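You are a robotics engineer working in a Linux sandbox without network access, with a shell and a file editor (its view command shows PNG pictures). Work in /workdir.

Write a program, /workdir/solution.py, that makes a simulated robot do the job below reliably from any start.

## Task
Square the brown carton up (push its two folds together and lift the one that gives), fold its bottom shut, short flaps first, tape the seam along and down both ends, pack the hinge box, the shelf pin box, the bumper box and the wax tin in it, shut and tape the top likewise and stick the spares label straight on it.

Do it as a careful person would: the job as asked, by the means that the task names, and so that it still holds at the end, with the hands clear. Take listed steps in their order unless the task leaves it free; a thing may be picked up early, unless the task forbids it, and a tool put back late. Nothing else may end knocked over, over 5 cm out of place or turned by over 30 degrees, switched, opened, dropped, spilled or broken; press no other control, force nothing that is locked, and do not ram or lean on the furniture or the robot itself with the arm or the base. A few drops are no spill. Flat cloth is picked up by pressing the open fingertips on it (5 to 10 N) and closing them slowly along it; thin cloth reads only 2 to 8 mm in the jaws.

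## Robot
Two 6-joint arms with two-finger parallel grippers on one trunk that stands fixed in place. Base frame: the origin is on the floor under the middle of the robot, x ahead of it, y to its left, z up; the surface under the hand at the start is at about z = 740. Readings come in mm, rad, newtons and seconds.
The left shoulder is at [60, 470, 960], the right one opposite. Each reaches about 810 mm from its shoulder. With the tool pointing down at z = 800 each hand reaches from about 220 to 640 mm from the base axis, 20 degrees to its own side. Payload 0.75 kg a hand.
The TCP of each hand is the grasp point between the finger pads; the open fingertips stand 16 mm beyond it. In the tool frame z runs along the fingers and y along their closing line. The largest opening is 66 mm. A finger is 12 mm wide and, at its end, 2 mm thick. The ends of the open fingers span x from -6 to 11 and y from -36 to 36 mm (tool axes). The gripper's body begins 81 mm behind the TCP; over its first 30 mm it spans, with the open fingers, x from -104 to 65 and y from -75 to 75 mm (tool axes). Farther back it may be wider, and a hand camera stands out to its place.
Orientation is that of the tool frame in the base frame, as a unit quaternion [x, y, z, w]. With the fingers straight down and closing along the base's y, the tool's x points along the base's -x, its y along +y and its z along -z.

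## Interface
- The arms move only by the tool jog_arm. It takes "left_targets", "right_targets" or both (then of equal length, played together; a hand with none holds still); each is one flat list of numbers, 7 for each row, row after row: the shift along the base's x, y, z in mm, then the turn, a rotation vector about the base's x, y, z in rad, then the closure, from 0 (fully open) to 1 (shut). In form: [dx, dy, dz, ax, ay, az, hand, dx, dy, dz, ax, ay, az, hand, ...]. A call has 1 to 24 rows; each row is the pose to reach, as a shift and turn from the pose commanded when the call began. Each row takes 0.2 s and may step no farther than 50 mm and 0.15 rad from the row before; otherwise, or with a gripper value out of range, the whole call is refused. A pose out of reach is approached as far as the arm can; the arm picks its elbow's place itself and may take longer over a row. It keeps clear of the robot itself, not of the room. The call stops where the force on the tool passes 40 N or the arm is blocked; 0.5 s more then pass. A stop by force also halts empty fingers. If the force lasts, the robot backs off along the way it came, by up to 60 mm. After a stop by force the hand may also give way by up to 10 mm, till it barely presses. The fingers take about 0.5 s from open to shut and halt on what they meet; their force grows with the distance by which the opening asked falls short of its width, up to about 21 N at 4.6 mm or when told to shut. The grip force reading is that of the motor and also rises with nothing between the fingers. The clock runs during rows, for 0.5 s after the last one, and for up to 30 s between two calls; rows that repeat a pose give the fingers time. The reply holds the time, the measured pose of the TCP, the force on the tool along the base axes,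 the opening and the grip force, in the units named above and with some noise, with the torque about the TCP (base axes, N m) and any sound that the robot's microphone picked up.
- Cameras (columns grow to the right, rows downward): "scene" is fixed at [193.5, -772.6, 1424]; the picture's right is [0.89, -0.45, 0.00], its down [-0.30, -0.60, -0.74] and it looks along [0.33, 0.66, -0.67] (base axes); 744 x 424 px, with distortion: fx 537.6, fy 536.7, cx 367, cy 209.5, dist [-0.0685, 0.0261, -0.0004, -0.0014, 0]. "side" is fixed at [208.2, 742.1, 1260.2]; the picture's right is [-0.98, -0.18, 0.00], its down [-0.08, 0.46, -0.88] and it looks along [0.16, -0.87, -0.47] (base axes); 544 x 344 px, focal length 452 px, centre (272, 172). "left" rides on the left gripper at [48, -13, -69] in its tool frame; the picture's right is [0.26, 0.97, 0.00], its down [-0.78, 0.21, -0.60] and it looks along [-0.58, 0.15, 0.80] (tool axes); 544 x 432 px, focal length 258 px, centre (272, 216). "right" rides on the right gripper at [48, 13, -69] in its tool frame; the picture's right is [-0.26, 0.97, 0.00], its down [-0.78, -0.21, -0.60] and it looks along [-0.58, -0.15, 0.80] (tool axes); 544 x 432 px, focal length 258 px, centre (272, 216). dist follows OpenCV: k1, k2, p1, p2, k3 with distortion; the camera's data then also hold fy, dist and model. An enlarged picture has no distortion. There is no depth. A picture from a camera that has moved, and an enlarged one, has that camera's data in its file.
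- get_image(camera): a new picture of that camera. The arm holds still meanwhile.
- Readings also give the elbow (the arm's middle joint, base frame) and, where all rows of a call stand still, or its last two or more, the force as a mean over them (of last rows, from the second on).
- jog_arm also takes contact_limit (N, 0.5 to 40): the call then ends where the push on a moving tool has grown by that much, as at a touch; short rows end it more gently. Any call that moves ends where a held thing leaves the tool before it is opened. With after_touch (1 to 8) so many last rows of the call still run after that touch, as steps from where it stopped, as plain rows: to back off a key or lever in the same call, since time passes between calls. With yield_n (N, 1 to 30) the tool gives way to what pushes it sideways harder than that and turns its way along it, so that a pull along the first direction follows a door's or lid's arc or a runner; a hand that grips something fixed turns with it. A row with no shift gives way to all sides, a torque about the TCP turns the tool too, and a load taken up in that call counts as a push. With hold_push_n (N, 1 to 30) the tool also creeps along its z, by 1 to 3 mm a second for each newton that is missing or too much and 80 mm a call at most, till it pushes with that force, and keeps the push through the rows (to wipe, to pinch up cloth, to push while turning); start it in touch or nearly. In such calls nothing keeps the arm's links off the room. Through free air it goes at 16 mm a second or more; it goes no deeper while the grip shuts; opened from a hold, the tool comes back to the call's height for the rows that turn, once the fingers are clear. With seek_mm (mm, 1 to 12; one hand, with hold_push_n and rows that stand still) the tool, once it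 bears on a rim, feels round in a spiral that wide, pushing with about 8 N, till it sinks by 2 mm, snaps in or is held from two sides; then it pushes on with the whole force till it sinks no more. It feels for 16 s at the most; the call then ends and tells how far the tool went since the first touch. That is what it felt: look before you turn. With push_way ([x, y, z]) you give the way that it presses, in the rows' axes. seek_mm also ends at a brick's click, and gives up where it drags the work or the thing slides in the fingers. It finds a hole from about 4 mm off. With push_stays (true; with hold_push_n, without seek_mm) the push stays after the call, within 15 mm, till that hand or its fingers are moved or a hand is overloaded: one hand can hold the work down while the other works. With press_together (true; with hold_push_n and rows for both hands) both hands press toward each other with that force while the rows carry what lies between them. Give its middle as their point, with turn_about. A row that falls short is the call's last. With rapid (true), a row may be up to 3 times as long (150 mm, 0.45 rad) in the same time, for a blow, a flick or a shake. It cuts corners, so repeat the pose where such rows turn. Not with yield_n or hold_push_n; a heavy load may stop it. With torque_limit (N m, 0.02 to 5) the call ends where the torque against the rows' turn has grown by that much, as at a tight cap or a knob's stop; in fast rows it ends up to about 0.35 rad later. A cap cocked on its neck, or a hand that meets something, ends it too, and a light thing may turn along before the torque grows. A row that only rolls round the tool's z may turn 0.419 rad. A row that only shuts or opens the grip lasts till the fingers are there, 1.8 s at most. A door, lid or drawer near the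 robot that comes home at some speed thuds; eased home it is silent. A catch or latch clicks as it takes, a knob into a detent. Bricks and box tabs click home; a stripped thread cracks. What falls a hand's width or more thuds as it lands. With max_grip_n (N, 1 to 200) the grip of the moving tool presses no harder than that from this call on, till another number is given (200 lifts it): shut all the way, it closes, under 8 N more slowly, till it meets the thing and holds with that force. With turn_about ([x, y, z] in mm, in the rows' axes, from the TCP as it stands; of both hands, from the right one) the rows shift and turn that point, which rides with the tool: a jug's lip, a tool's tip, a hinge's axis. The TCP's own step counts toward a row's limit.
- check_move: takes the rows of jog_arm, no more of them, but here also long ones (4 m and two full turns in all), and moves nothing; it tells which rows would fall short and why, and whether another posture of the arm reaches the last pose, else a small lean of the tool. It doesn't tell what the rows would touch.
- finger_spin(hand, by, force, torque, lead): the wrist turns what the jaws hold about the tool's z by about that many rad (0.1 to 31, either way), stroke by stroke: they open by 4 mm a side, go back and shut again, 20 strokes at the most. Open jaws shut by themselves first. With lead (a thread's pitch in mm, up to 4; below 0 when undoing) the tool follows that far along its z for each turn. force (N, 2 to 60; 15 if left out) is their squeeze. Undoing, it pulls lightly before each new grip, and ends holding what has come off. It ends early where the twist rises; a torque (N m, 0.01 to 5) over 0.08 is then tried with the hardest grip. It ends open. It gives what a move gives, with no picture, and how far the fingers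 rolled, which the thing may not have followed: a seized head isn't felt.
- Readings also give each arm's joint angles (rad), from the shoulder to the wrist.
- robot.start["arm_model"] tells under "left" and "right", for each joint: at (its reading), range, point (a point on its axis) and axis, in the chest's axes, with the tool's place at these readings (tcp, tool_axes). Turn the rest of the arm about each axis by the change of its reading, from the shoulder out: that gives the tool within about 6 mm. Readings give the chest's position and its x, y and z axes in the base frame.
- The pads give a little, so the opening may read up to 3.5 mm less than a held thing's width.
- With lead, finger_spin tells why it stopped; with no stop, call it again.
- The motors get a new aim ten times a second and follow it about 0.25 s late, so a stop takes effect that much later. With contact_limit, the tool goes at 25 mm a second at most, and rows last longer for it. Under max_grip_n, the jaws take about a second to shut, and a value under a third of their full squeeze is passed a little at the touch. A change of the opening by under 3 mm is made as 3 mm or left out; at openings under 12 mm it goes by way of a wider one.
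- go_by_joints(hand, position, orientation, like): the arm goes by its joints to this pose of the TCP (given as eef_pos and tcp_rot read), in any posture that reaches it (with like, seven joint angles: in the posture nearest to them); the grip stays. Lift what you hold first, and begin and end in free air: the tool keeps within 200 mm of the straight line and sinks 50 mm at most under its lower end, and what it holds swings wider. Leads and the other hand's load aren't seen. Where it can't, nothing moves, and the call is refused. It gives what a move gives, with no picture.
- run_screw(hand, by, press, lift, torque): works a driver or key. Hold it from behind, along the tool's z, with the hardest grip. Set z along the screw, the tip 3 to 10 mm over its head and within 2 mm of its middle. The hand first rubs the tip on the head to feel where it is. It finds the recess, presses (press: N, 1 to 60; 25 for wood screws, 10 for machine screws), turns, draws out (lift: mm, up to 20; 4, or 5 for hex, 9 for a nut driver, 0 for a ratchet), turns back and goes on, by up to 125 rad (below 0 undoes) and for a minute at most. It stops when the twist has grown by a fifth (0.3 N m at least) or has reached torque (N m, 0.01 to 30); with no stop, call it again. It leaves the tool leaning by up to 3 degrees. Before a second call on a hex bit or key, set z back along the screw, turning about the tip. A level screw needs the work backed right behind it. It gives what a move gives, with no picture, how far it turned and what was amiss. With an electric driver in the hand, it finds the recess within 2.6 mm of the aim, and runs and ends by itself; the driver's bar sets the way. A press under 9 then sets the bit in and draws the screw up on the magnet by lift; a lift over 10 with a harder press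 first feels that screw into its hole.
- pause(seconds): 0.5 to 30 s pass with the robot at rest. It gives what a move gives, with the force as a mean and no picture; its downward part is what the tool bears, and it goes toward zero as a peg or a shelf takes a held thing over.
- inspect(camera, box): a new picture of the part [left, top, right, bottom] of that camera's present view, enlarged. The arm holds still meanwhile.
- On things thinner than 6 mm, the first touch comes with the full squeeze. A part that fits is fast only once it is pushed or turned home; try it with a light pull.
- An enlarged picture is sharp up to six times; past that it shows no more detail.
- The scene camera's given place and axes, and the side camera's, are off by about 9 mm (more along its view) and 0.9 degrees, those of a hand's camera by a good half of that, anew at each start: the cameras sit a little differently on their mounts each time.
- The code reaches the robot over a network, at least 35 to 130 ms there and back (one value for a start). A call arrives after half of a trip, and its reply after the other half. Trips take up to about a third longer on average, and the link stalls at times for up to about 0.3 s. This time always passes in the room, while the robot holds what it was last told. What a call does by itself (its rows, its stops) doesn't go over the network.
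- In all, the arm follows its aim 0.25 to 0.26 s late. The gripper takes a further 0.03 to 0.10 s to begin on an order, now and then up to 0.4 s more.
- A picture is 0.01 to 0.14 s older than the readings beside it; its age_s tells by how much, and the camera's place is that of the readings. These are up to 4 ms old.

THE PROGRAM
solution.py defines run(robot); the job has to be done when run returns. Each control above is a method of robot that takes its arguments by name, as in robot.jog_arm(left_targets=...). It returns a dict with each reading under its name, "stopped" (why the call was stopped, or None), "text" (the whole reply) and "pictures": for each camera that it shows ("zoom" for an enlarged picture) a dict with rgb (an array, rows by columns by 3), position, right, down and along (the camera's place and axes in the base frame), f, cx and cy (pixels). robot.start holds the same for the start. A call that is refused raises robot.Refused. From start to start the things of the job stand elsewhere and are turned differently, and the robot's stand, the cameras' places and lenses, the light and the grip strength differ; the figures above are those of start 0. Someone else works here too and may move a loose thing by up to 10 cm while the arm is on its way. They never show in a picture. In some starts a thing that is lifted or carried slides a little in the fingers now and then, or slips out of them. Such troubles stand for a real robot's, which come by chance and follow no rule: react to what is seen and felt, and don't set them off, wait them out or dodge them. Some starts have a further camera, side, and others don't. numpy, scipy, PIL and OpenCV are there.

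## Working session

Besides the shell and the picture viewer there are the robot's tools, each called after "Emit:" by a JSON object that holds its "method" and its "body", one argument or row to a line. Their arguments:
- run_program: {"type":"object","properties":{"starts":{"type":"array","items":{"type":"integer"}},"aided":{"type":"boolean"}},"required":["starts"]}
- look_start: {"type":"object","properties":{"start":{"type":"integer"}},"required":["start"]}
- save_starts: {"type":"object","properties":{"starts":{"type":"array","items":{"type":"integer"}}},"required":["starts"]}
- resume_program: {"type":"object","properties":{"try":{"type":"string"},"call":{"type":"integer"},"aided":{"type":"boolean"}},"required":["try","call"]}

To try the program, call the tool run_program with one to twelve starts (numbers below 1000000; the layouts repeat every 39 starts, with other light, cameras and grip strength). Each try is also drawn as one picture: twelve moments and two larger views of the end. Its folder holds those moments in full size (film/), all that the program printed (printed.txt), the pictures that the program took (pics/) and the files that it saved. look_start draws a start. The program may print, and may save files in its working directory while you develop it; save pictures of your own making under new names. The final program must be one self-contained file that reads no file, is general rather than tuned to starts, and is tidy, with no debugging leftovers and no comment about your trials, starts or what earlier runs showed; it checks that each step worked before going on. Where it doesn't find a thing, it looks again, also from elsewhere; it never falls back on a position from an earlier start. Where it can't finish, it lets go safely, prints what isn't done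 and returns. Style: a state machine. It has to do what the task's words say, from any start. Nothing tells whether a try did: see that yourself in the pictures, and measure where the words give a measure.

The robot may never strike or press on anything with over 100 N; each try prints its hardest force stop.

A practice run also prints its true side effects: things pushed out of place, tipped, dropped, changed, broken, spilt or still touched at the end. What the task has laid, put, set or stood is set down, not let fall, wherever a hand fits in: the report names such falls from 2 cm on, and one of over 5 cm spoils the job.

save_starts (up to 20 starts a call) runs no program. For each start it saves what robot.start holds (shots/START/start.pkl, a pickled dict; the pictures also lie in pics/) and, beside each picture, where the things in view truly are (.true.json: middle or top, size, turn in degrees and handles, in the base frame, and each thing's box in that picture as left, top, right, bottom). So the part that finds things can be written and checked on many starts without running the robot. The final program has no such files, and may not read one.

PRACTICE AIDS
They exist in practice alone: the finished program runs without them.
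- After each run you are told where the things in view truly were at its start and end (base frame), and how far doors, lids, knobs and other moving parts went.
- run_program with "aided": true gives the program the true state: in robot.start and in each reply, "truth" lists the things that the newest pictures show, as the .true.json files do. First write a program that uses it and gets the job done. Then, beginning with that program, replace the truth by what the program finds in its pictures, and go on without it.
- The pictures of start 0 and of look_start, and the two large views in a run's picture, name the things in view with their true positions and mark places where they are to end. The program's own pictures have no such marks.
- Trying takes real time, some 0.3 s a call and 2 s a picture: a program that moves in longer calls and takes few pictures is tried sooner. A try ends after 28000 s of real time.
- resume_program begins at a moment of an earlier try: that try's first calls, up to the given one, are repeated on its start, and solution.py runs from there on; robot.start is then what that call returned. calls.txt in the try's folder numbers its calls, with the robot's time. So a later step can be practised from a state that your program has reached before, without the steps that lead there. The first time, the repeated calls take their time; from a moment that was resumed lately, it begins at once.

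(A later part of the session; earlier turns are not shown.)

```bash
cd /workdir && cat src/f_erect.py
```

```text
# ------------------------------------------- squaring the carton, turning it

class Squaring(namedtuple("Squaring", "origin axes x shift flip slant")):
    """The hands' poses while the flat carton opens to an angle: the left one blocks a fold, the right one lifts the other.

    They meet the folds at x, and take the carton to the right by shift."""

    TILT = 18

    def point(self, angle, y, z):
        return self.origin + self.axes @ vec(self.x, y - self.shift * np.clip((angle - 50) / 35, 0, 1), z)

    def lifter(self, angle, out=0, up=0, depth=None):
        """One fingertip reaches below the top of the fold by depth; by default so far that the other comes to bear."""
        cos, sin = np.cos(np.radians(angle)), np.sin(np.radians(angle))
        depth = depth or np.interp(angle, (70, 84), (16, 20.4))
        y = -35 - 171 * cos - 3.7 * sin + depth * min(np.tan(np.radians(self.TILT)), cos / sin)
        return tip_at(self.point(angle, y - out, 7 + 170 * sin - depth + up),
                      self.axes @ rx(self.TILT) @ rz(90 - 90 * self.flip) @ DOWN, 3.5, -33 * self.flip)

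    def blocker(self, angle, out=0, up=0):
        azimuth, tilt = self.slant
        return tip_at(self.point(angle, 204 + out, 13 * np.sin(np.radians(tilt)) + up),
                      lean(self.axes @ rz(azimuth) @ EY, tilt) @ rz(180))


class Erecting(Preparing):
    """The states that square the carton up, stand it on an end, spin it and roll it over."""

    def lay_out(self):
        """Choose where the carton is to be squared up and where it is to stand."""
        def cost(move):
            return np.linalg.norm(move[:2]) / 600 + abs(move[2] - swing) / 50

        self.station = self.choose_station(-150)
        swing = np.clip(self.flat.place[2], -8, 16) - self.flat.place[2]
        moves = sorted(corners(np.arange(-135, 91, 15), np.arange(-45, 106, 15), {swing, swing / 2, 0}), key=cost)
        fixed = [TRUNK, *self.feeder.boxes(), *self.gun.boxes()]
        best = -np.inf, None
        for move in moves:
            place = self.flat.place + move
            if move.any() and distances(self.flat.boxes(place)[0].points(25), fixed).min() < 12:
                continue
            mark = self.plan_squaring(place, fixed)[0] - cost(move)
            if mark > best[0]:
                best = mark, place
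            if best[0] > 0.8 - cost(move):
                break
        self.bench = best[1]
        return self.clear

    def choose_station(self, y):
        """A place near this y at which the carton has room to spin."""
        wish = vec(np.clip(self.table.front + 110, 350, 385), y)
        places = corners(wish[0] + np.arange(-15, 16, 5), y + np.arange(-60, 61, 5), (TABLE + 20,))
        room = distances(places[:, None] + drum(0, 0, 152, (0,)), [*self.feeder.boxes(), *self.gun.boxes()]).min(1)
        return places[np.argmax(10 * np.minimum(room, 22) - np.linalg.norm(places[:, :2] - wish, axis=1)), :2]

    def see_carton(self, hands=HANDS):
        """Look at the carton from both sides and bring what is known of it up to date.

        Once its bottom is shut, its outline is much the same every way up; the tape tells whether it has turned."""
        guesses = [self.carton, *filter(None, [self.former])]
        for tilts, turns in (((45, 35, 55), (10, 30, -10, 50)), ((30, 20), (50, 70, 30))):
            sights = {h: [(SIDE[h] * (90 + turn_), tilt) for turn_ in turns for tilt in tilts] for h in hands}
            views = self.look(self.carton.pose()[0] + 20 * EZ, 400, sights)
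            fits = [copy.copy(guess) for guess in guesses]
            marks = [guess.refit(views, self.table) for guess in fits]
            if max(marks) > 0.7:
                marks = [mark + 0.05 * guess.taped(views, -1 if guess.floored else 1).sum() for mark, guess in zip(marks, fits)]
                marks[0] += 0.08
                vars(self.carton).update(vars(fits[np.argmax(marks)]))
                self.former, self.marks = None, marks
                return views
        raise Failure("the carton is not as it should be")

    def see_flat(self):
        centre = self.flat.pose()[0]
        views = self.look(centre, 400, {h: [(SIDE[h] * (90 + a), tilt) for tilt in (35, 45) for a in (10, 30, 50)] for h in HANDS})
        if not (self.flat.refit(views) or self.flat.search(views, self.table)):
            self.find(self.flat)

    def drag(self):
        """Slide the flat carton under the fingertips to where it can be squared up. Towed by an end, it turns as well."""
        flat, spread = self.flat, 15000.0  # the square of the radius at which the table's friction acts
        for _ in range(7):
            self.see_flat()
            centre, axes = flat.pose()
            (across, along, _), swing = (self.bench - flat.place) * (1, 1, 0) @ axes, np.radians(self.bench[2] - flat.place[2])
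            if np.hypot(across, along) < 12 and abs(swing) < 0.11:
                break
            if abs(swing) > 0.11:
                across = np.copysign(max(abs(across), spread * abs(swing) / 140), across)
            lever = np.clip(-spread * swing * across / (across ** 2 + 400), -140, 140)

            def way(option):
                share, azimuth, tilt = option
                y = 10 + share * lever
                move = axes @ vec(across * (1 + (y - 10) ** 2 / spread), along, 0)
                touch = tip_at(centre + axes @ vec(0, y, np.interp(y, (35, 204), (13, 7))), axes @ rz(azimuth) @ lean(-EX, tilt), 3.5)
                there = shifted(touch, move + 8 * unit(move))
                return {RIGHT: [shifted(touch, 40 * EZ), touch, there, shifted(there, 40 * EZ)]}

            option, postures = self.choose(itertools.product((1, 0.6, 0.3, 0), (90, 45, 0, 135), (0, 8)), way, self.obstacles(flat), 0)
            _, touch, there, _ = way(option)[RIGHT]
            self.travel(postures, 0)
            self.place({RIGHT: shifted(touch, 8 * EZ)})
            self.move({RIGHT: [touch]}, 8, {RIGHT: [ZERO, -8 * EZ]})
            self.move({RIGHT: [there]}, 10, {RIGHT: -8 * EZ + 4 * unit(there[0] - touch[0])})
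            self.lift_off({RIGHT: [40 * EZ]})
            flat.place = flat.place + axes @ vec(across, along, 0) + vec(0, 0, np.degrees(-option[0] * lever * across / spread))
        else:
            self.see_flat()
        return self.crack

    def plan_squaring(self, place, boxes, angle=2):
        """The mark of the best way to square the carton up at a place, that way, and the postures to begin in."""
        origin, axes = self.flat.pose(place)
        tube = Carton()
        for shift in (0, 30, 60, 90, 120):
            tube.place, tube.shear = vec(*(origin + axes @ vec(0, 146 - shift, 0))[:2], place[2]), 135
            if min(distances(box.points(30), boxes).min() for box in tube.boxes()) > 12:
                break
        best = -np.inf, None, None
        for x in (-10, -25, 8):
            lifts = []
            for flip in (1, -1):
                plan = Squaring(origin, axes, x, shift, flip, None)
                way = [plan.lifter(angle, 12, 50), plan.lifter(angle, 12, 4), *map(plan.lifter, np.linspace(angle + 8, 135, 6))]
                lifts.append((*self.rate(RIGHT, way, boxes, 0), plan))
            lift_mark, lift, plan = max(lifts, key=lambda result: result[0])
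            if lift_mark <= best[0]:
                continue
            for slant in ((0, 25), (20, 25), (35, 25), (0, 30), (20, 30), (35, 30), (20, 35), (35, 35)):
                plan = plan._replace(slant=slant)
                way = [plan.blocker(0, 8, 50), plan.blocker(0, 8), plan.blocker(90), plan.blocker(90, 90, 90)]
                mark, block = self.rate(LEFT, way, boxes, 1)
                mark = min(lift_mark, mark - (slant[1] - 25) / 20)
                if mark > max(best[0], -0.6):
                    best = mark, plan, {LEFT: block[0], RIGHT: lift[0]}
                if best[0] > 0.8:
                    return best
        return best

    def reach_folds(self, angle):
        """Set the left fingertips on the table beside one fold, with the right hand over the other."""
        _, plan, postures = self.plan_squaring(self.flat.place if angle == 2 else self.bench,
                                               self.obstacles(self.flat, self.carton), angle)
        if not plan:
            raise Failure("the hands cannot get at the carton's folds")
        self.arms[LEFT].grip, self.arms[RIGHT].grip = 1, 0
        self.travel(postures)
        self.place({LEFT: plan.blocker(0, 8, 6), RIGHT: plan.lifter(angle, 12, 9 if angle == 2 else 0)})
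        self.move({LEFT: [plan.blocker(0, 8)]}, 4, {LEFT: [ZERO, -8 * EZ]})
        return plan

    def push_folds(self, plan, stages, up=0, depth=None):
        """Go through stages: angle, gap, push along the carton, and how hard the left and the right hand press down."""
        along = plan.axes[:, 1]
        self.move({LEFT: [plan.blocker(a, gap) for a, gap, *_ in stages[1:]],
                   RIGHT: [plan.lifter(a, gap, up, depth) for a, gap, *_ in stages[1:]]}, 7,
                  {LEFT: [-f * along - z * EZ for *_, f, z, _ in stages], RIGHT: [f * along - z * EZ for *_, f, _, z in stages]})

    def crack(self):
        """Push the folds together and lift the one that gives. Lying flat, it gives only to a push at mid thickness."""
        plan = self.reach_folds(2)
        self.move({RIGHT: [plan.lifter(2, 12, 0, 12)]}, 4, {RIGHT: [ZERO, -5 * EZ]})
        up = self.pose(RIGHT)[0][2] - self.arms[RIGHT].aim[0][2] + (0, -1.5, 1.5, -3, 0.7)[self.failures["crack"] % 5]
        self.place({RIGHT: plan.lifter(2, 8, up, 3.5)}, 1, 3)
        give = max(abs(np.diff([arm.lead(arm.q, k * plan.axes[:, 1])[0] for k in (0, 1)])[0]) for arm in self.arms.values())
        push = min(16, 0.105 / give)
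        stages = [(2, 8, 0, 8, 0), *((2, 0, f, 10, 0) for f in np.linspace(2, push, 5))]
        self.push_folds(plan, stages, up, 3.5)
        span = apart(*map(self.pose, HANDS))[0]
        stages = [stages[-1], *((a, 0, push, 10, 0) for a in (6, 10, 16)), (22, 0, 0.8 * push, 8, 0), (30, 0, 0.6 * push, 6, 0)]
        self.push_folds(plan, stages, up, 3.5)
        opened = 8 < span - apart(*map(self.pose, HANDS))[0] < 24
        stages = [stages[-1], *((a, 0, 7, 5, 0) for a in (40, 50, 60, 50, 40))] if opened else [(30, 0, 0, 3, 0)]
        self.push_folds(plan, [*stages, (30, 0, 3, 3, 0), *((a, 4, 0, 2, 0) for a in (22, 12, 5)[:1 if opened else 3])], up, 3.5)
        self.move({h: [shifted(self.pose(h), SIDE[h] * 20 * plan.axes[:, 1] + z * EZ) for z in (3, 60)] for h in HANDS})
        if not opened:
            raise Failure("the carton does not open")
        self.carton.place, self.carton.shear, self.flat.place = self.flat.place, 16, None
        return self.assess

    def square(self):
        """Push on, and bend the walls so far past square that they spring back to square."""
        carton = self.carton
        self.bench = carton.place - rz(carton.place[2]) @ vec(0, 84 - 85 * np.cos(np.radians(carton.shear)), 0)
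        plan = self.reach_folds(carton.shear)
        angles = np.linspace(carton.shear, 82, 8)
        self.push_folds(plan, [(angles[0], 8, 0, 8, 0), *((a, 0, 7, 5, 0) for a in angles), (87, 0, 6, 3, 7), (92, 0, 6, 3, 15)])
        self.move({LEFT: [plan.blocker(90, 25, 25), plan.blocker(90, 90, 90)]})
        self.withdraw(LEFT)
        self.move({RIGHT: [plan.lifter(a) for a in range(99, 135, 7)]}, 10, {RIGHT: 5 * plan.axes[:, 1] - 14 * EZ})
        self.wait(10)
        self.move({RIGHT: [plan.lifter(a, 0, 4) for a in range(127, 70, -7)]}, 12, free=False)
        self.move({RIGHT: [plan.lifter(72, 15, 20), plan.lifter(72, 20, 70)]})
        carton.place, carton.shear = vec(*plan.point(90, 75, 0)[:2], carton.place[2]), 86
        return self.assess

    def spin(self):
        """Give the standing carton a quarter turn: two fingertips push opposite walls."""
        carton = self.carton
        across = carton.place[2] < -45
        start, end = carton.place + vec(0, 0, 90) * across, vec(*self.station, -90)
        half, lever = (124, 60) if across else (89, 90)
        height, shares = carton.pose()[0][2] + 30, np.linspace(0, 1, 10)

        def at(h, style, k, out=0, up=0):
            x, y, yaw = start + k * (end - start)
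            point = vec(x, y, height + up) + SIDE[h] * rz(yaw) @ vec(-half - out - np.interp(yaw, (-45, 0), (0, 8)), lever, 0)
            return tip_at(point, lean(rz(style[0]) @ EY * SIDE[h], style[1]), -3)

        def way(h, style):
            return [at(h, style, 0, 20, 65), at(h, style, 0, 18), *(at(h, style, k) for k in shares),
                    at(h, style, 1, 20), at(h, style, 1, 20, 65)]

        ways, postures = {}, {}
        for h in HANDS:
            styles = itertools.product((2 - 6 * SIDE[h], -12 * SIDE[h], 8 * SIDE[h]), (50, 42, 58, 35))
            style, posture = self.choose(styles, lambda style: {h: way(h, style)}, self.obstacles(carton), 1)
            ways[h], postures[h] = way(h, style), posture[h]
        self.travel(postures, 1)
        self.place({h: ways[h][1] for h in HANDS}, 3)
        self.former, carton.place = copy.copy(carton), vec(*self.station, 0 if across else -90)
        pushes = [ZERO, *(rz(-90 * k) @ EX * (0.5 + 1.5 * carton.floored) for k in shares), ZERO]
        self.move({h: ways[h][2:-1] for h in HANDS}, 12, {h: SIDE[h] * np.array(pushes) for h in HANDS})
        self.move({h: ways[h][-1:] for h in HANDS})
        if across:
            self.pressed = self.pressed[::-1]
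        return self.assess

    def shift(self):
        """Clamp the standing carton by its ends and slide it to its station."""
        carton = self.carton
        start, goal, height = carton.place, vec(*self.station, 0), carton.pose()[0][2] + 32

        def at(h, slant, k, out=0, up=0):
            x, y, yaw = start + k * (goal - start)
            back = SIDE[h] * rz(yaw) @ EY
            return tip_at(vec(x, y, height + up) + (124 + out) * back, lean(back, slant), -6)

        def ways(slant):
            return {h: [at(h, slant, 0, 30, 70), at(h, slant, 0, 14), at(h, slant, 1), at(h, slant, 1, 30, 70)] for h in HANDS}

        slant, postures = self.choose((76, 68, 58), ways, self.obstacles(carton), 0)
        stages = [(0, 0, 0), (0, 0, 0), (0, 0, 3), (0, 0, 7), (1, 0, 7), (1, 0, 7), (1, 0, 3), (1, 0, 0), (1, 4, 0), (1, 20, 0)]
        drag = (0.5 + carton.floored) * unit((goal - start) * (1, 1, 0))
        self.travel(postures, 0)
        self.place({h: way[1] for h, way in ways(slant).items()})
        self.move({h: [at(h, slant, k, out) for k, out, _ in stages[1:]] for h in HANDS}, 8,
                  {h: [-SIDE[h] * f * EY + drag * k * (f > 0) for k, _, f in stages] for h in HANDS})
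        carton.place = goal
        self.move({h: way[-1:] for h, way in ways(slant).items()})
        return self.assess

    def roll(self):
        """Clamp the carton by its ends and roll it away from the robot, so that its open end faces the robot."""
        carton = self.carton
        start, fixed = carton.place, self.obstacles(carton)

        def pose(goal, angle, lift=0):
            x, y, yaw = start + angle / 90 * (goal - start)
            t = np.radians(angle)
            return vec(x, y, TABLE + 89 * np.sin(t) + 136 * np.cos(t) + lift), rz(yaw) @ ry(angle)

        def at(h, option, angle, lift=0, out=0):
            slant, x, goal, twist = option
            back = SIDE[h] * EY
            return held(pose(goal, angle, lift), tip_at(x * EX + (124 + out) * back, ry(-twist) @ lean(back, slant), -6))

        def ways(option):
            return {h: [shifted(at(h, option, 0, 0, 30), 60 * EZ), at(h, option, 0, 0, 14), *(at(h, option, a, 14) for a in (0, 30, 60, 90)),
                        at(h, option, 90, -2, 22), shifted(at(h, option, 90, 0, 40), 90 * EZ)] for h in HANDS}

        def room(goal):
            body = Box.spanning((-89, 89), (-124, 124), (-136, 53)).points(30)
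            return min(distances(p + body @ R.T, fixed).min() for p, R in (pose(goal, a) for a in (30, 60, 90)))

        def ease(goal):
            rolled.place = goal
            return min(self.plan_standing(rolled, station)[0], 0.8)

        def squeeze(stages, step):
            self.move({h: [at(h, option, *stage[:3]) for stage in stages[1:]] for h in HANDS}, step,
                      {h: [-SIDE[h] * f * EY + 0.6 * (lift > 0) * EZ for _, lift, _, f in stages] for h in HANDS})
            return apart(*map(self.pose, HANDS))[0]

        rolled, station = Carton(), self.choose_station(-155)
        rolled.floored = True
        goals = corners((460, 435, 410), start[1] + vec(0, -25, 25, -50, 50, -75), (0,))
        goals = [(ease(goal), goal) for goal in goals if room(goal) > 10]
        goals = [goal for mark, goal in sorted(goals, key=lambda item: -item[0]) if mark > 0.3][:10]
        option, postures = self.choose(itertools.product((79, 76), (-30, -50), goals, (45, 60, 30)), ways, fixed, 0)
        self.travel(postures, 0)
        self.place({h: way[1] for h, way in ways(option).items()})
        span = squeeze([(0, 0, 0, f) for f in (0, 0, 3, 6, 9)], 6)
        self.former, self.station, rolled.place = copy.copy(carton), station, option[2]
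        vars(carton).update(vars(rolled))
        for angles in ((0, 0, 10, 20, 30), (30, 40, 50), (50, 60, 70), (70, 80, 90)):
            if squeeze([(a, 14, 0, 9) for a in angles], 15) < span - 16:
                self.move({h: [shifted(self.pose(h), 50 * SIDE[h] * EY + z * EZ) for z in (10, 50)] for h in HANDS}, 15, free=False)
                raise Failure("the carton has slipped from between the hands")
        squeeze([(90, 14, 0, 9), *((90, -2, out, f) for out, f in ((0, 9), (0, 6.5), (0, 4), (0, 2), (0, 0), (3, 0), (8, 0), (22, 0)))], 6)
        self.move({h: way[-1:] for h, way in ways(option).items()})
        return self.assess

    def plan_standing(self, carton, station):
        """The mark of the best way to pinch a lying carton's upper flap and swing it up, that way, and the posture to begin in."""
        start, yaw, shear = carton.pose()[0], carton.place[2], np.radians(carton.shear)
        rise, boxes = 52.5 if carton.floored else 136, self.obstacles(self.carton)
        best = -1, None, None
        for skew, y, flip in itertools.product((25, 40, 10, 55), (0, -25), (1, -1)):
            def at(angle, lift=0, depth=115):
                k, t = angle / 90, np.radians(angle)
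                centre = vec(*(start[:2] + k * (station - start[:2])), TABLE + 89 * np.cos(t) + rise * np.sin(t) + lift)
                hold = vec(86.5 * np.sin(shear), y - 86.5 * np.cos(shear), depth), frame(rx(skew) @ -EZ, flip * EX)
                return held((centre, rz(yaw * (1 - k)) @ ry(angle - 90)), hold)

            way = [at(0, depth=170), at(0), *(at(a, 22) for a in range(10, 81, 10)), at(90, 14), at(90), at(90, depth=175)]
            mark, Q = self.rate(RIGHT, way, boxes, 0.3)
            if mark > best[0]:
                best = mark, way, Q[0]
            if mark > 0.85:
                break
        return best

    def stand(self):
        """Pinch the upper flap of the lying carton and swing it up, so that the carton stands on its other end."""
        carton, arm = self.carton, self.arms[RIGHT]
        mark, way, posture = self.plan_standing(carton, self.station)
        if mark < -0.1:
            raise Failure("the hand cannot get at the carton's upper flap")
        before, grasp, *swing, down, off = way
        self.park(LEFT)
        self.travel({RIGHT: posture}, 0.3)
        self.place({RIGHT: before})
        self.place({RIGHT: grasp}, step=20)
        self.grip({RIGHT: 1})
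        self.former, arm.load = copy.copy(carton), 1.2 * EZ
        carton.lying, carton.place = False, vec(*self.station, 0)
        self.move({RIGHT: [*swing, down]}, 15)
        arm.load = ZERO
        self.grip({RIGHT: 0.5})
        self.move({RIGHT: [off]})
        return self.assess
```

```bash
cd /workdir && cat src/h_tape.py src/i_pack.py src/j_label.py src/z_job.py
```

```text
# --------------------------------------------------------------------- taping

class Taping(Folding):
    """The states that lay the tape. A strip runs up the right wall and past the middle of the seam."""

    def hold_seam(self):
        """Set the left hand astride the seam."""
        way = [self.on_seam(LEFT, 0, 85, 70), self.on_seam(LEFT, 0, 55, 8), self.on_seam(LEFT, 0, 55)]
        self.travel(self.choose([0], lambda _: {LEFT: way})[1], 0)
        self.place({LEFT: way[1]}, 3)
        self.move({LEFT: way[2:]}, 4, {LEFT: [ZERO, -18 * EZ]})
        return self.check_seam

    def gun_swung(self, place, pitch, hold, lift=0):
        """The hand's pose as the gun is tipped up on its nose at a place."""
        nose = held(self.gun.pose(place), (Gun.NOSE, np.eye(3)))
        point = Gun.GRIP + pitch / hold[3] * (hold[:3] - Gun.GRIP)
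        return held(held(shifted(nose, lift * EZ), (-ry(pitch) @ Gun.NOSE, ry(pitch))), self.gun.hand((*point, pitch)))

    def check_seam(self):
        self.see_carton([RIGHT])
        if self.carton.long.min() < 82:
            raise Failure("the long flaps are not held down")
        return self.fetch_gun

    def fetch_gun(self):
        """Take the gun by its handle. Gripped lightly, its nose stays down as it is lifted, so it swings in the jaws."""
        gun, arm = self.gun, self.arms[RIGHT]

        def way(twist):
            poses = [self.gun_swung(gun.place, pitch, Gun.HOLD) for pitch in (0, 12, 25, 37, 50)]
            poses = [shifted(poses[0], 150 * EZ), shifted(poses[0], 50 * EZ), *poses, shifted(poses[-1], 60 * EZ)]
            return [(p, rz(twist) @ R) for p, R in poses]

        for _ in range(3):
            twist, postures = self.choose((0, 4, -4, 8, -8), lambda twist: {RIGHT: way(twist)}, self.obstacles(gun), 0.1)
            self.travel(postures, 0.1)
            if self.confirm(gun, self.view(RIGHT)):
                break
        else:
            raise Failure("the tape gun does not stay in its place")
        self.reach(RIGHT, gun, lambda: way(twist))
        *swing, up = way(twist)[3:]
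        self.grip({RIGHT: 1}, max_grip_n=11)
        if not self.has_gun():
            raise Failure("the tape gun is not in the grip")
        if gun.home is None or not gun.astray and np.linalg.norm((gun.place - gun.home)[:2]) > 30:
            gun.home = gun.place
        gun.place, gun.hold, arm.load = None, Gun.HOLD, 2 * EZ
        self.move({RIGHT: swing}, 18)
        self.grip({RIGHT: 1}, max_grip_n=200)
        arm.load = 3 * EZ
        self.move({RIGHT: [up]}, 18)
        return self.return_gun if gun.astray else self.lay_tape

    def has_gun(self):
        return 16 < self.opening(RIGHT) < 27

    def check_gun(self):
        """Bring up to date how the gun sits in the jaws."""
        if not self.has_gun():
            raise Failure("the tape gun has left the grip")
        self.gun.refit_hold(self.view(RIGHT))
        p, R = self.gun.hand()
        self.arms[RIGHT].carried = (np.vstack([box.points(35) for box in self.gun.bulk[1:]]) - p) @ R

    def roller_at(self, y, z, slant=None):
        """The hand's pose with the roller at y and so high over the flaps; at the wall the gun lies as level as the table allows."""
        roller = self.carton.point(0, y, 52.5 + z)
        if slant is None:
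            slant = min(78, 60.2 + np.degrees(np.arcsin(np.clip((roller[2] - TABLE - 57) / 120, -1, 1))))
        R = self.carton.pose()[1] @ rx(slant) @ np.column_stack([-EZ, -EY, -EX])
        return held((roller - R @ Gun.ROLLER, R), self.gun.hand())

    def press_on(self, pieces, way, forces):
        """Press the roller on one piece after another, at two spots and ever harder until tape is heard to come off.

        Between the pieces it is eased, as rolling under load drags the carton along."""
        for i, spots in pieces.items():
            for force, spot in itertools.product(forces, spots):
                self.move({RIGHT: [shifted(spot, -3 * way), spot, spot]}, 4, {RIGHT: np.outer((0, 0, 0.6, 1), force * way)})
                if self.heard("rip"):
                    forces = [f for f in forces if f >= force - 2]
                    self.pressed[i] += Carton.PIECES[i][1] != 0  # on a wall in the shade, the sound tells more than the look
                    break
            self.pressed[i] += 1

    def lay_tape(self):
        carton, at, toward = self.carton, self.roller_at, self.carton.pose()[1][:, 1]
        bare = {i: piece for i, piece in enumerate(Carton.PIECES[:10]) if not self.tape[i]}
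        wall, seam = {i: z for i, (_, z) in bare.items() if z}, {i: y for i, (y, z) in bare.items() if not z}
        self.check_gun()
        way = [at(-215, 30, 45), at(-175, -42), at(-136, -42), at(-136, -10), at(-112, 28, 15), at(14, 13, 15)]
        self.travel(self.choose([0], lambda _: {RIGHT: way}, [TRUNK])[1])
        astray = (self.on_seam(LEFT, 0, 55)[0] - self.pose(LEFT)[0]) * EX
        self.move({LEFT: [shifted(self.arms[LEFT].aim, astray / 2 - 2 * EZ)]}, 2, {LEFT: -24 * EZ})
        if wall:
            self.check_gun()
            self.move({RIGHT: [at(-175, min(wall.values()))]}, 20)
            self.place({RIGHT: at(-146, min(wall.values()))})
            self.press_on({i: [at(-136, z), at(-136, z + 5)] for i, z in wall.items()}, toward, (4.5, 6, 7.5))
            carton.place[:2] += toward[:2] * np.clip((self.pose(RIGHT)[0] - self.arms[RIGHT].aim[0]) @ toward - 1, 0, 20)
            self.move({RIGHT: [at(-152, max(wall.values()) + 5), at(-150, 0), at(-140, 30, 45)]}, 15)
        if seam:
            self.move({RIGHT: [at(min(seam.values()), 30, 15)]}, 15)
            self.check_gun()
            self.place({RIGHT: at(min(seam.values()) - 2, 21, 15)}, step=5)
            self.press_on({i: [at(y - 2, 13, 15), at(y + 5, 13, 15)] for i, y in seam.items()}, -EZ, (6, 8, 10, 13))
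            self.move({RIGHT: [shifted(self.pose(RIGHT), 30 * EZ), at(-20, 140, 15)]}, 22)
        self.move({RIGHT: [at(-200, 100, 15)]}, 25)
        return self.return_gun

    def return_gun(self):
        """Set the gun's nose down, and lay it over on its side where it was."""
        gun, arm = self.gun, self.arms[RIGHT]
        self.check_gun()

        def way(twist):
            place, swing = gun.home + vec(0, 0, twist), gun.hold[3]
            return {RIGHT: [self.gun_swung(place, swing, gun.hold, 70),
                            *(self.gun_swung(place, k * swing, gun.hold) for k in (1, 0.75, 0.5, 0.25, 0))]}

        twist, postures = self.choose((0, 4, -4, 8, -8), way, [TRUNK])
        self.travel(postures)
        self.check_gun()
        self.move({RIGHT: way(twist)[RIGHT][1:]}, 15, free=False)
        gun.place, gun.hold = gun.home + vec(0, 0, twist), None
        arm.unload()
        self.move({RIGHT: [arm.aim]}, free=False)
        self.grip({RIGHT: 0.2})
        self.move({RIGHT: [shifted(arm.aim, 150 * EZ)]})
        gun.astray = True
        self.confirm(gun, self.view(RIGHT))
        gun.astray = np.linalg.norm((gun.place - gun.home)[:2]) > 28 or abs(wrap(gun.place[2] - gun.home[2], 360)) > 20
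        self.withdraw(LEFT)
        return self.assess


# --------------------------------------------------------------------- packing

class Packing(Taping):
    """The states that pack the goods. They are stacked under the seam, clear of the short flaps as these are bent in."""

    STACK = ((15, 0), (47, 40), (-21, 40), (-19, 70))  # for each good: its x in the carton, and its height over the floor

    def unpacked(self):
        return [good for good in self.goods if good not in self.packed]

    def slot(self, good, twist):
        """A good's pose in the stack."""
        x, z = self.STACK[self.goods.index(good)]
        return held(self.carton.pose(), (vec(x, 0, z - 48.8), rz(twist)))

    def descent(self, good, hold, twist):
        """The hand's way from over the mouth down to a good's slot."""
        p, R = self.slot(good, twist)
        return [held((vec(*p[:2], TABLE + 208), R), hold), held((p, R), hold)]

    def ascent(self, good, hold, place=None):
        """The hand's way up with a good, at last leaning toward its shoulder."""
        p, R = held(good.pose(place), hold)
        tilt = turn(0.35 * np.cross(EZ, unit((self.arms[RIGHT].shoulder - p) * (1, 1, 0))))
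        return [(p, R), (p + 95 * EZ, R), (p + 220 * EZ, tilt @ R)]

    def entries(self, good):
        """The holds and twists with which the right hand finds room in the carton, and their marks."""
        found, boxes = [], self.obstacles(good)
        for hold in self.holds(good):
            twist = heading(hold[1][:, 1] * (1, -1, 1)) + 90
            if abs(hold[1][2, 1]) < 0.05:
                found += [(self.rate(RIGHT, self.descent(good, hold, t), boxes, closure(good.size[1] + 10))[0], hold, t)
                          for t in (twist, twist + 180)]
        best = max(mark for mark, *_ in found)
        return [entry for entry in found if entry[0] > max(0, min(0.6, best - 0.2))]

    def plan_packing(self, good, entries, place):
        """The mark of the best way to pack a good from a place, its hold and twist, and the posture to begin in."""
        best, boxes = (-1, None, None, None), self.obstacles(good)
        for _, hold, twist in entries:
            way = [*self.approach(good, hold, place), *self.ascent(good, hold, place), self.descent(good, hold, twist)[0]]
            mark, Q = self.rate(RIGHT, way, boxes, 0)
            if mark > best[0]:
                best = mark, hold, twist, Q[0]
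            if mark > 0.8:
                break
        return best

    def relay(self):
        """With the left hand, bring the next good to where the right one can take it."""
        good = self.unpacked()[0]
        entries, wall = self.entries(good), self.carton.point(0, 124, 0)[1]
        places = self.free_places(good, np.arange(240, 440, 25), wall + vec(85, 100, 115),
                                  [good.place[2]] if good.is_round else range(0, 360, 30))
        rated = []
        for place in sorted(places, key=lambda place: np.linalg.norm(place[:2] - (280, wall)) + abs(wrap(place[2], 180)) / 2):
            rated.append((self.plan_packing(good, entries, place)[0], place))
            if sum(mark > 0.7 for mark, _ in rated) >= 8:
                break
        places = [place for mark, place in sorted(rated, key=lambda item: -min(item[0], 0.7)) if mark > 0.2]
        if self.transfer(LEFT, good, places[:20]):
            return self.pack
        for other in sorted(self.unpacked()[1:], key=lambda other: np.linalg.norm((other.place - good.place)[:2])):
            room = [Box.spanning((0, 700), (-500, wall + 190), (TABLE, TABLE + 100)),
                    Box.spanning((-110, 110), (-110, 110), (0, 100)).moved(*good.pose())]
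            places = self.free_places(other, np.arange(220, 500, 20), np.arange(110, 440, 20), [other.place[2]], room)
            if distances(other.boxes()[0].points(15), room).min() < 0 and self.transfer(LEFT, other, places[:40]):
                return self.relay
        raise Failure(f"the {good.name} cannot be brought within reach")

    def pack(self):
        """Set the next good on the stack."""
        good = self.unpacked()[0]
        mark, hold, twist, posture = self.plan_packing(good, self.entries(good), good.place)
        if mark < 0.05:
            return self.relay
        self.make_way(RIGHT)
        self.travel({RIGHT: posture}, 0)
        if not self.confirm(good, self.view(RIGHT)):
            return self.pack
        self.take(RIGHT, good, hold)
        self.carry([*self.ascent(good, hold, self.carrying[3])[1:], self.descent(good, hold, twist)[0]], 25)
        self.see_carton([LEFT])
        over, down = self.descent(good, hold, twist)
        self.place({RIGHT: over}, 3)
        self.carry([shifted(down, 10 * EZ)], 20, contact_limit=14)
        self.place({RIGHT: shifted(down, 8 * EZ)}, tries=1)
        self.carry([shifted(down, -EZ)], 4, free=False)
        p, R = self.slot(good, twist)
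        good.foot = p[2]
        self.let_go((*p[:2], heading(R[:, 0])), [shifted(down, 45 * EZ), over])
        if not good.refit(self.look(p, 330, {RIGHT: itertools.product((-120, -90, -150), (15, 22))})):
            self.lost = good
            raise Failure(f"the {good.name} is not on the stack")
        self.stow(good)
        return self.assess

    def stow(self, good):
        """Count a good as packed. From then on it goes where the carton goes."""
        self.packed.append(good)
        if not self.unpacked():
            self.things = [thing for thing in self.things if thing not in self.goods]


# ------------------------------------------------------------------- labelling

class Labelling(Packing):
    """The states that stick the label on the near long flap, with its long side along the seam."""

    def label_laid(self, angle=0, up=0):
        """The label's pose on the carton, tipped up on its far end."""
        end = held(self.carton.pose(), (vec(-43, -50, 52.5 + up), rz(-90)))
        return held(end, (ry(angle) @ vec(-57, 0, 0), ry(angle)))

    def laying(self, hold):
        """The left hand's way down with the label, which droops, so that its far end touches first."""
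        tip, axes = hold[0] + hold[1] @ vec(2, 0, 16), self.label_laid()[1] @ hold[1]
        return [tip_at(held(self.label_laid(angle, up), (tip, axes))[0], axes, 2)
                for angle, up in ((36, 60), (36, 18), (36, 3), (25, 3), (12, 3), (0, 3))]

    def fetch_label(self):
        """Pinch the label by the end that stands out, and peel it off the feeder."""
        label, feeder = self.label, self.feeder
        self.make_way(LEFT)
        views = self.look(feeder.pose()[0] + 75 * EZ, 230, {LEFT: itertools.product((150, 120, 180), (30, 40, 50))})
        if not feeder.refit(views):
            self.find(feeder)
            return self.fetch_label
        if not label.refit(views, [feeder.place + rz(feeder.place[2]) @ vec(-26, 0, 0)]):
            raise Failure("the label is not on its feeder")

        def hold(option):
            skew, flip, slant = option
            return tip_at(vec(-44, 0, -1), lean(rz(skew) @ -EX, slant) @ rz(90 * flip), 2)

        def way(option):
            p, R = held(shifted(label.pose(), Label.HEIGHT * EZ), hold(option))
            back = label.pose()[1] @ -EX
            return {LEFT: [(p + out * back + up * EZ, R) for out, up in ((45, 70), (38, 6), (0, 0), (13, 25), (33, 70), (60, 130))]
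                    + self.laying(hold(option))[:2]}

        options = [(skew, flip, slant) for skew in (0, -15, -30, -45) for slant in (72, 66) for flip in (1, -1)]
        option, postures = self.choose(options, way, self.obstacles(feeder), 0.55)
        _, before, grasp, *away, high, _ = way(option)[LEFT]
        self.travel(postures, 0.55)
        self.place({LEFT: before})
        self.place({LEFT: grasp}, 1.5, step=15)
        self.grip({LEFT: 1})
        label.hold = hold(option)
        self.move({LEFT: away[:1]}, 6)
        self.move({LEFT: away[1:]}, 12)
        self.move({LEFT: [high]}, 25)
        return self.stick_label

    def stick_label(self):
        """Lay the label down from its far end, let go of it, and dab it on."""
        label, axes = self.label, self.carton.pose()[1]

        def dab(y, up=0):
            return tip_at(self.label_laid()[0] + axes @ vec(0, y, up), lean(-axes[:, 1], 30))

        def press(y):
            self.move({RIGHT: [dab(y, 9), dab(y), dab(y)]}, 7, {RIGHT: np.outer((0, 0, -2, -6), EZ)})

        self.place({LEFT: self.laying(label.hold)[0]})
        views = self.look(self.label_laid(36, 60)[0], 260, {RIGHT: itertools.product((-90, -110, -70), (30, 38, 46))})
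        if not label.refit_hold(views, self.pose(LEFT)):
            label.hold = None
            raise Failure("the label is not in the grip")
        self.place({LEFT: self.laying(label.hold)[1]})
        way = [dab(-130, 110), dab(-42, 9), dab(45)]
        self.travel(self.choose([0], lambda _: {RIGHT: way}, self.obstacles(self.carton))[1], 0.3)
        self.move({LEFT: self.laying(label.hold)[2:]}, 6, free=False)
        self.place({RIGHT: dab(-42, 15)})
        press(-42)
        press(-15)
        p, R = self.arms[LEFT].aim
        self.arms[LEFT].grip = 0.85
        self.move({LEFT: [(p + 3 * EZ, R), (p + 4 * EZ, R), (p + 30 * axes[:, 1] + 6 * EZ, R)]}, 5, free=False)
        label.hold, label.stuck = None, True
        self.move({LEFT: [(p + 120 * axes[:, 1] + 80 * EZ, R)]})
        for y in (10, 30, 48):
            self.move({RIGHT: [shifted(self.arms[RIGHT].aim, 9 * EZ)]}, 9, free=False)
            press(y)
        self.move({RIGHT: [dab(48, 30), dab(-100, 110)]})
        return self.assess

    def label_skew(self):
        """How far the label on the carton is turned from the seam."""
        label, (p, R) = self.label, self.label_laid()
        label.foot = p[2] - Label.HEIGHT
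        if not label.refit(self.look(p, 280, {RIGHT: itertools.product((-90, -120), (20, 30))}), [(*p[:2], heading(R[:, 0]))]):
            raise Failure("the label does not show on the carton")
        return wrap(label.place[2] - heading(R[:, 0]), 180)


# --------------------------------------------------------------------- the job

class Job(Labelling):
    """The state machine. A state does one step and returns the next state; most return to `assess`."""

    MOST_STEPS, MOST_FAILURES = 150, 6

    def work(self):
        state = self.calibrate
        for _ in range(self.MOST_STEPS):
            state = self.step(state)
            if state is None:
                return
            if max(self.failures.values(), default=0) >= self.MOST_FAILURES:
                break
        self.give_up()

    def step(self, state):
        try:
            return state()
        except (Failure, self.robot.Refused) as failure:
            print(f"{state.__name__}: {failure}")
            self.failures[state.__name__] += 1
            self.progress = None
            return self.recover

    def assess(self):
        """Go on with the step that the carton needs. If that is the one just done, it has not worked."""
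        state = self.needed()
        progress = state.__name__, len(self.packed), self.carton.place is not None and self.carton.place[2] < -45
        if progress == self.progress:
            self.failures[state.__name__] += 1
        self.progress = progress
        return state

    def needed(self):
        carton = self.carton
        if self.bench is None:
            return self.lay_out
        if self.flat.place is not None:
            return self.clear
        if self.label.stuck:
            return self.finish
        if self.gun.astray and self.failures["fetch_gun"] < 4:
            return self.fetch_gun
        views = self.see_carton()
        if carton.lying:
            return self.stand if carton.floored or carton.shear > 84 - self.failures["square"] else self.square
        if carton.place[2] < -45:
            return self.spin
        if (np.abs(carton.place - (*self.station, 0)) > (16, 16, 6)).any() and self.failures["shift"] < 2:
            return self.shift
        self.failures["shift"] = 0
        if carton.floored and self.unpacked():
            return self.flare if carton.long.max() > -30 else self.pack
        if carton.long.min() < 78:
            return self.fold_short if carton.short.min() < 85 else self.fold_long
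        self.tape = carton.taped(views) | (self.pressed >= 2)
        if not self.tape[:9].all():
            return self.hold_seam
        if not self.tape.all():
            return self.spin
        return self.fetch_label if carton.floored else self.roll

    def recover(self):
        """After a failure: put down what the hands still hold, take them out of the work, and go on from what is to be seen."""
        if self.views or self.table is None:
            return self.calibrate
        if self.label.hold is not None:
            self.withdraw(RIGHT)
            return self.stick_label
        if self.gun.hold is not None or self.carrying:
            hand, thing, hold = self.carrying[:3] if self.carrying else (RIGHT, self.gun, self.gun.hand())
            self.grip({hand: 1}, max_grip_n=16 if self.carrying else 200)
            self.wait(1)
            if self.has(hand, thing) if self.carrying else self.has_gun():
                self.withdraw(hand)
                return self.put_back if self.carrying else self.return_gun
            p, R = held(self.pose(hand), inverse(hold))
            self.arms[hand].unload()
            self.gun.astray |= thing is self.gun
            self.lost, thing.place, self.gun.hold, self.carrying = thing, vec(*p[:2], heading(R[:, 0])), None, None
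        for h, arm in self.arms.items():
            if arm.grip == 1 and self.opening(h) > 1.5:
                self.grip({h: closure(self.opening(h) + 25)}, max_grip_n=200)
            arm.unload()
            self.withdraw(h)
        return self.seek if self.lost else self.assess

    def seek(self):
        """Find the thing that has been moved or has slipped."""
        thing = self.lost
        self.find(thing)
        self.lost = None
        if thing in self.goods and self.carton.floored and (np.abs(thing.place - self.carton.place)[:2] < (85, 120)).all():
            self.stow(thing)
        return self.assess

    def finish(self):
        """Make sure that the label lies on the carton, and take the hands away."""
        skew = self.label_skew()
        self.park(*HANDS)
        print(f"The carton is packed, taped and labelled; the label is {abs(skew):.0f} degrees off the seam.")

    def give_up(self):
        """Put down what can be put down, take the hands away, and say what is left."""
        def park():
            self.park(*HANDS)

        if (state := self.step(self.recover)) in (self.return_gun, self.put_back):
            self.step(state)
        self.step(park)
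        carton = self.carton
        done = {"squaring the carton up": carton.place is not None and carton.shear > 79,
                "shutting and taping the bottom": carton.floored or self.tape.all(),
                **{f"packing the {good.name}": good in self.packed for good in self.goods},
                "shutting and taping the top": not self.unpacked() and carton.long.min() > 78 and self.tape.all(),
                "sticking the label on": False}
        print("Not done:", ", ".join(step for step in done if not done[step]))


def run(robot):
    Job(robot).work()
```

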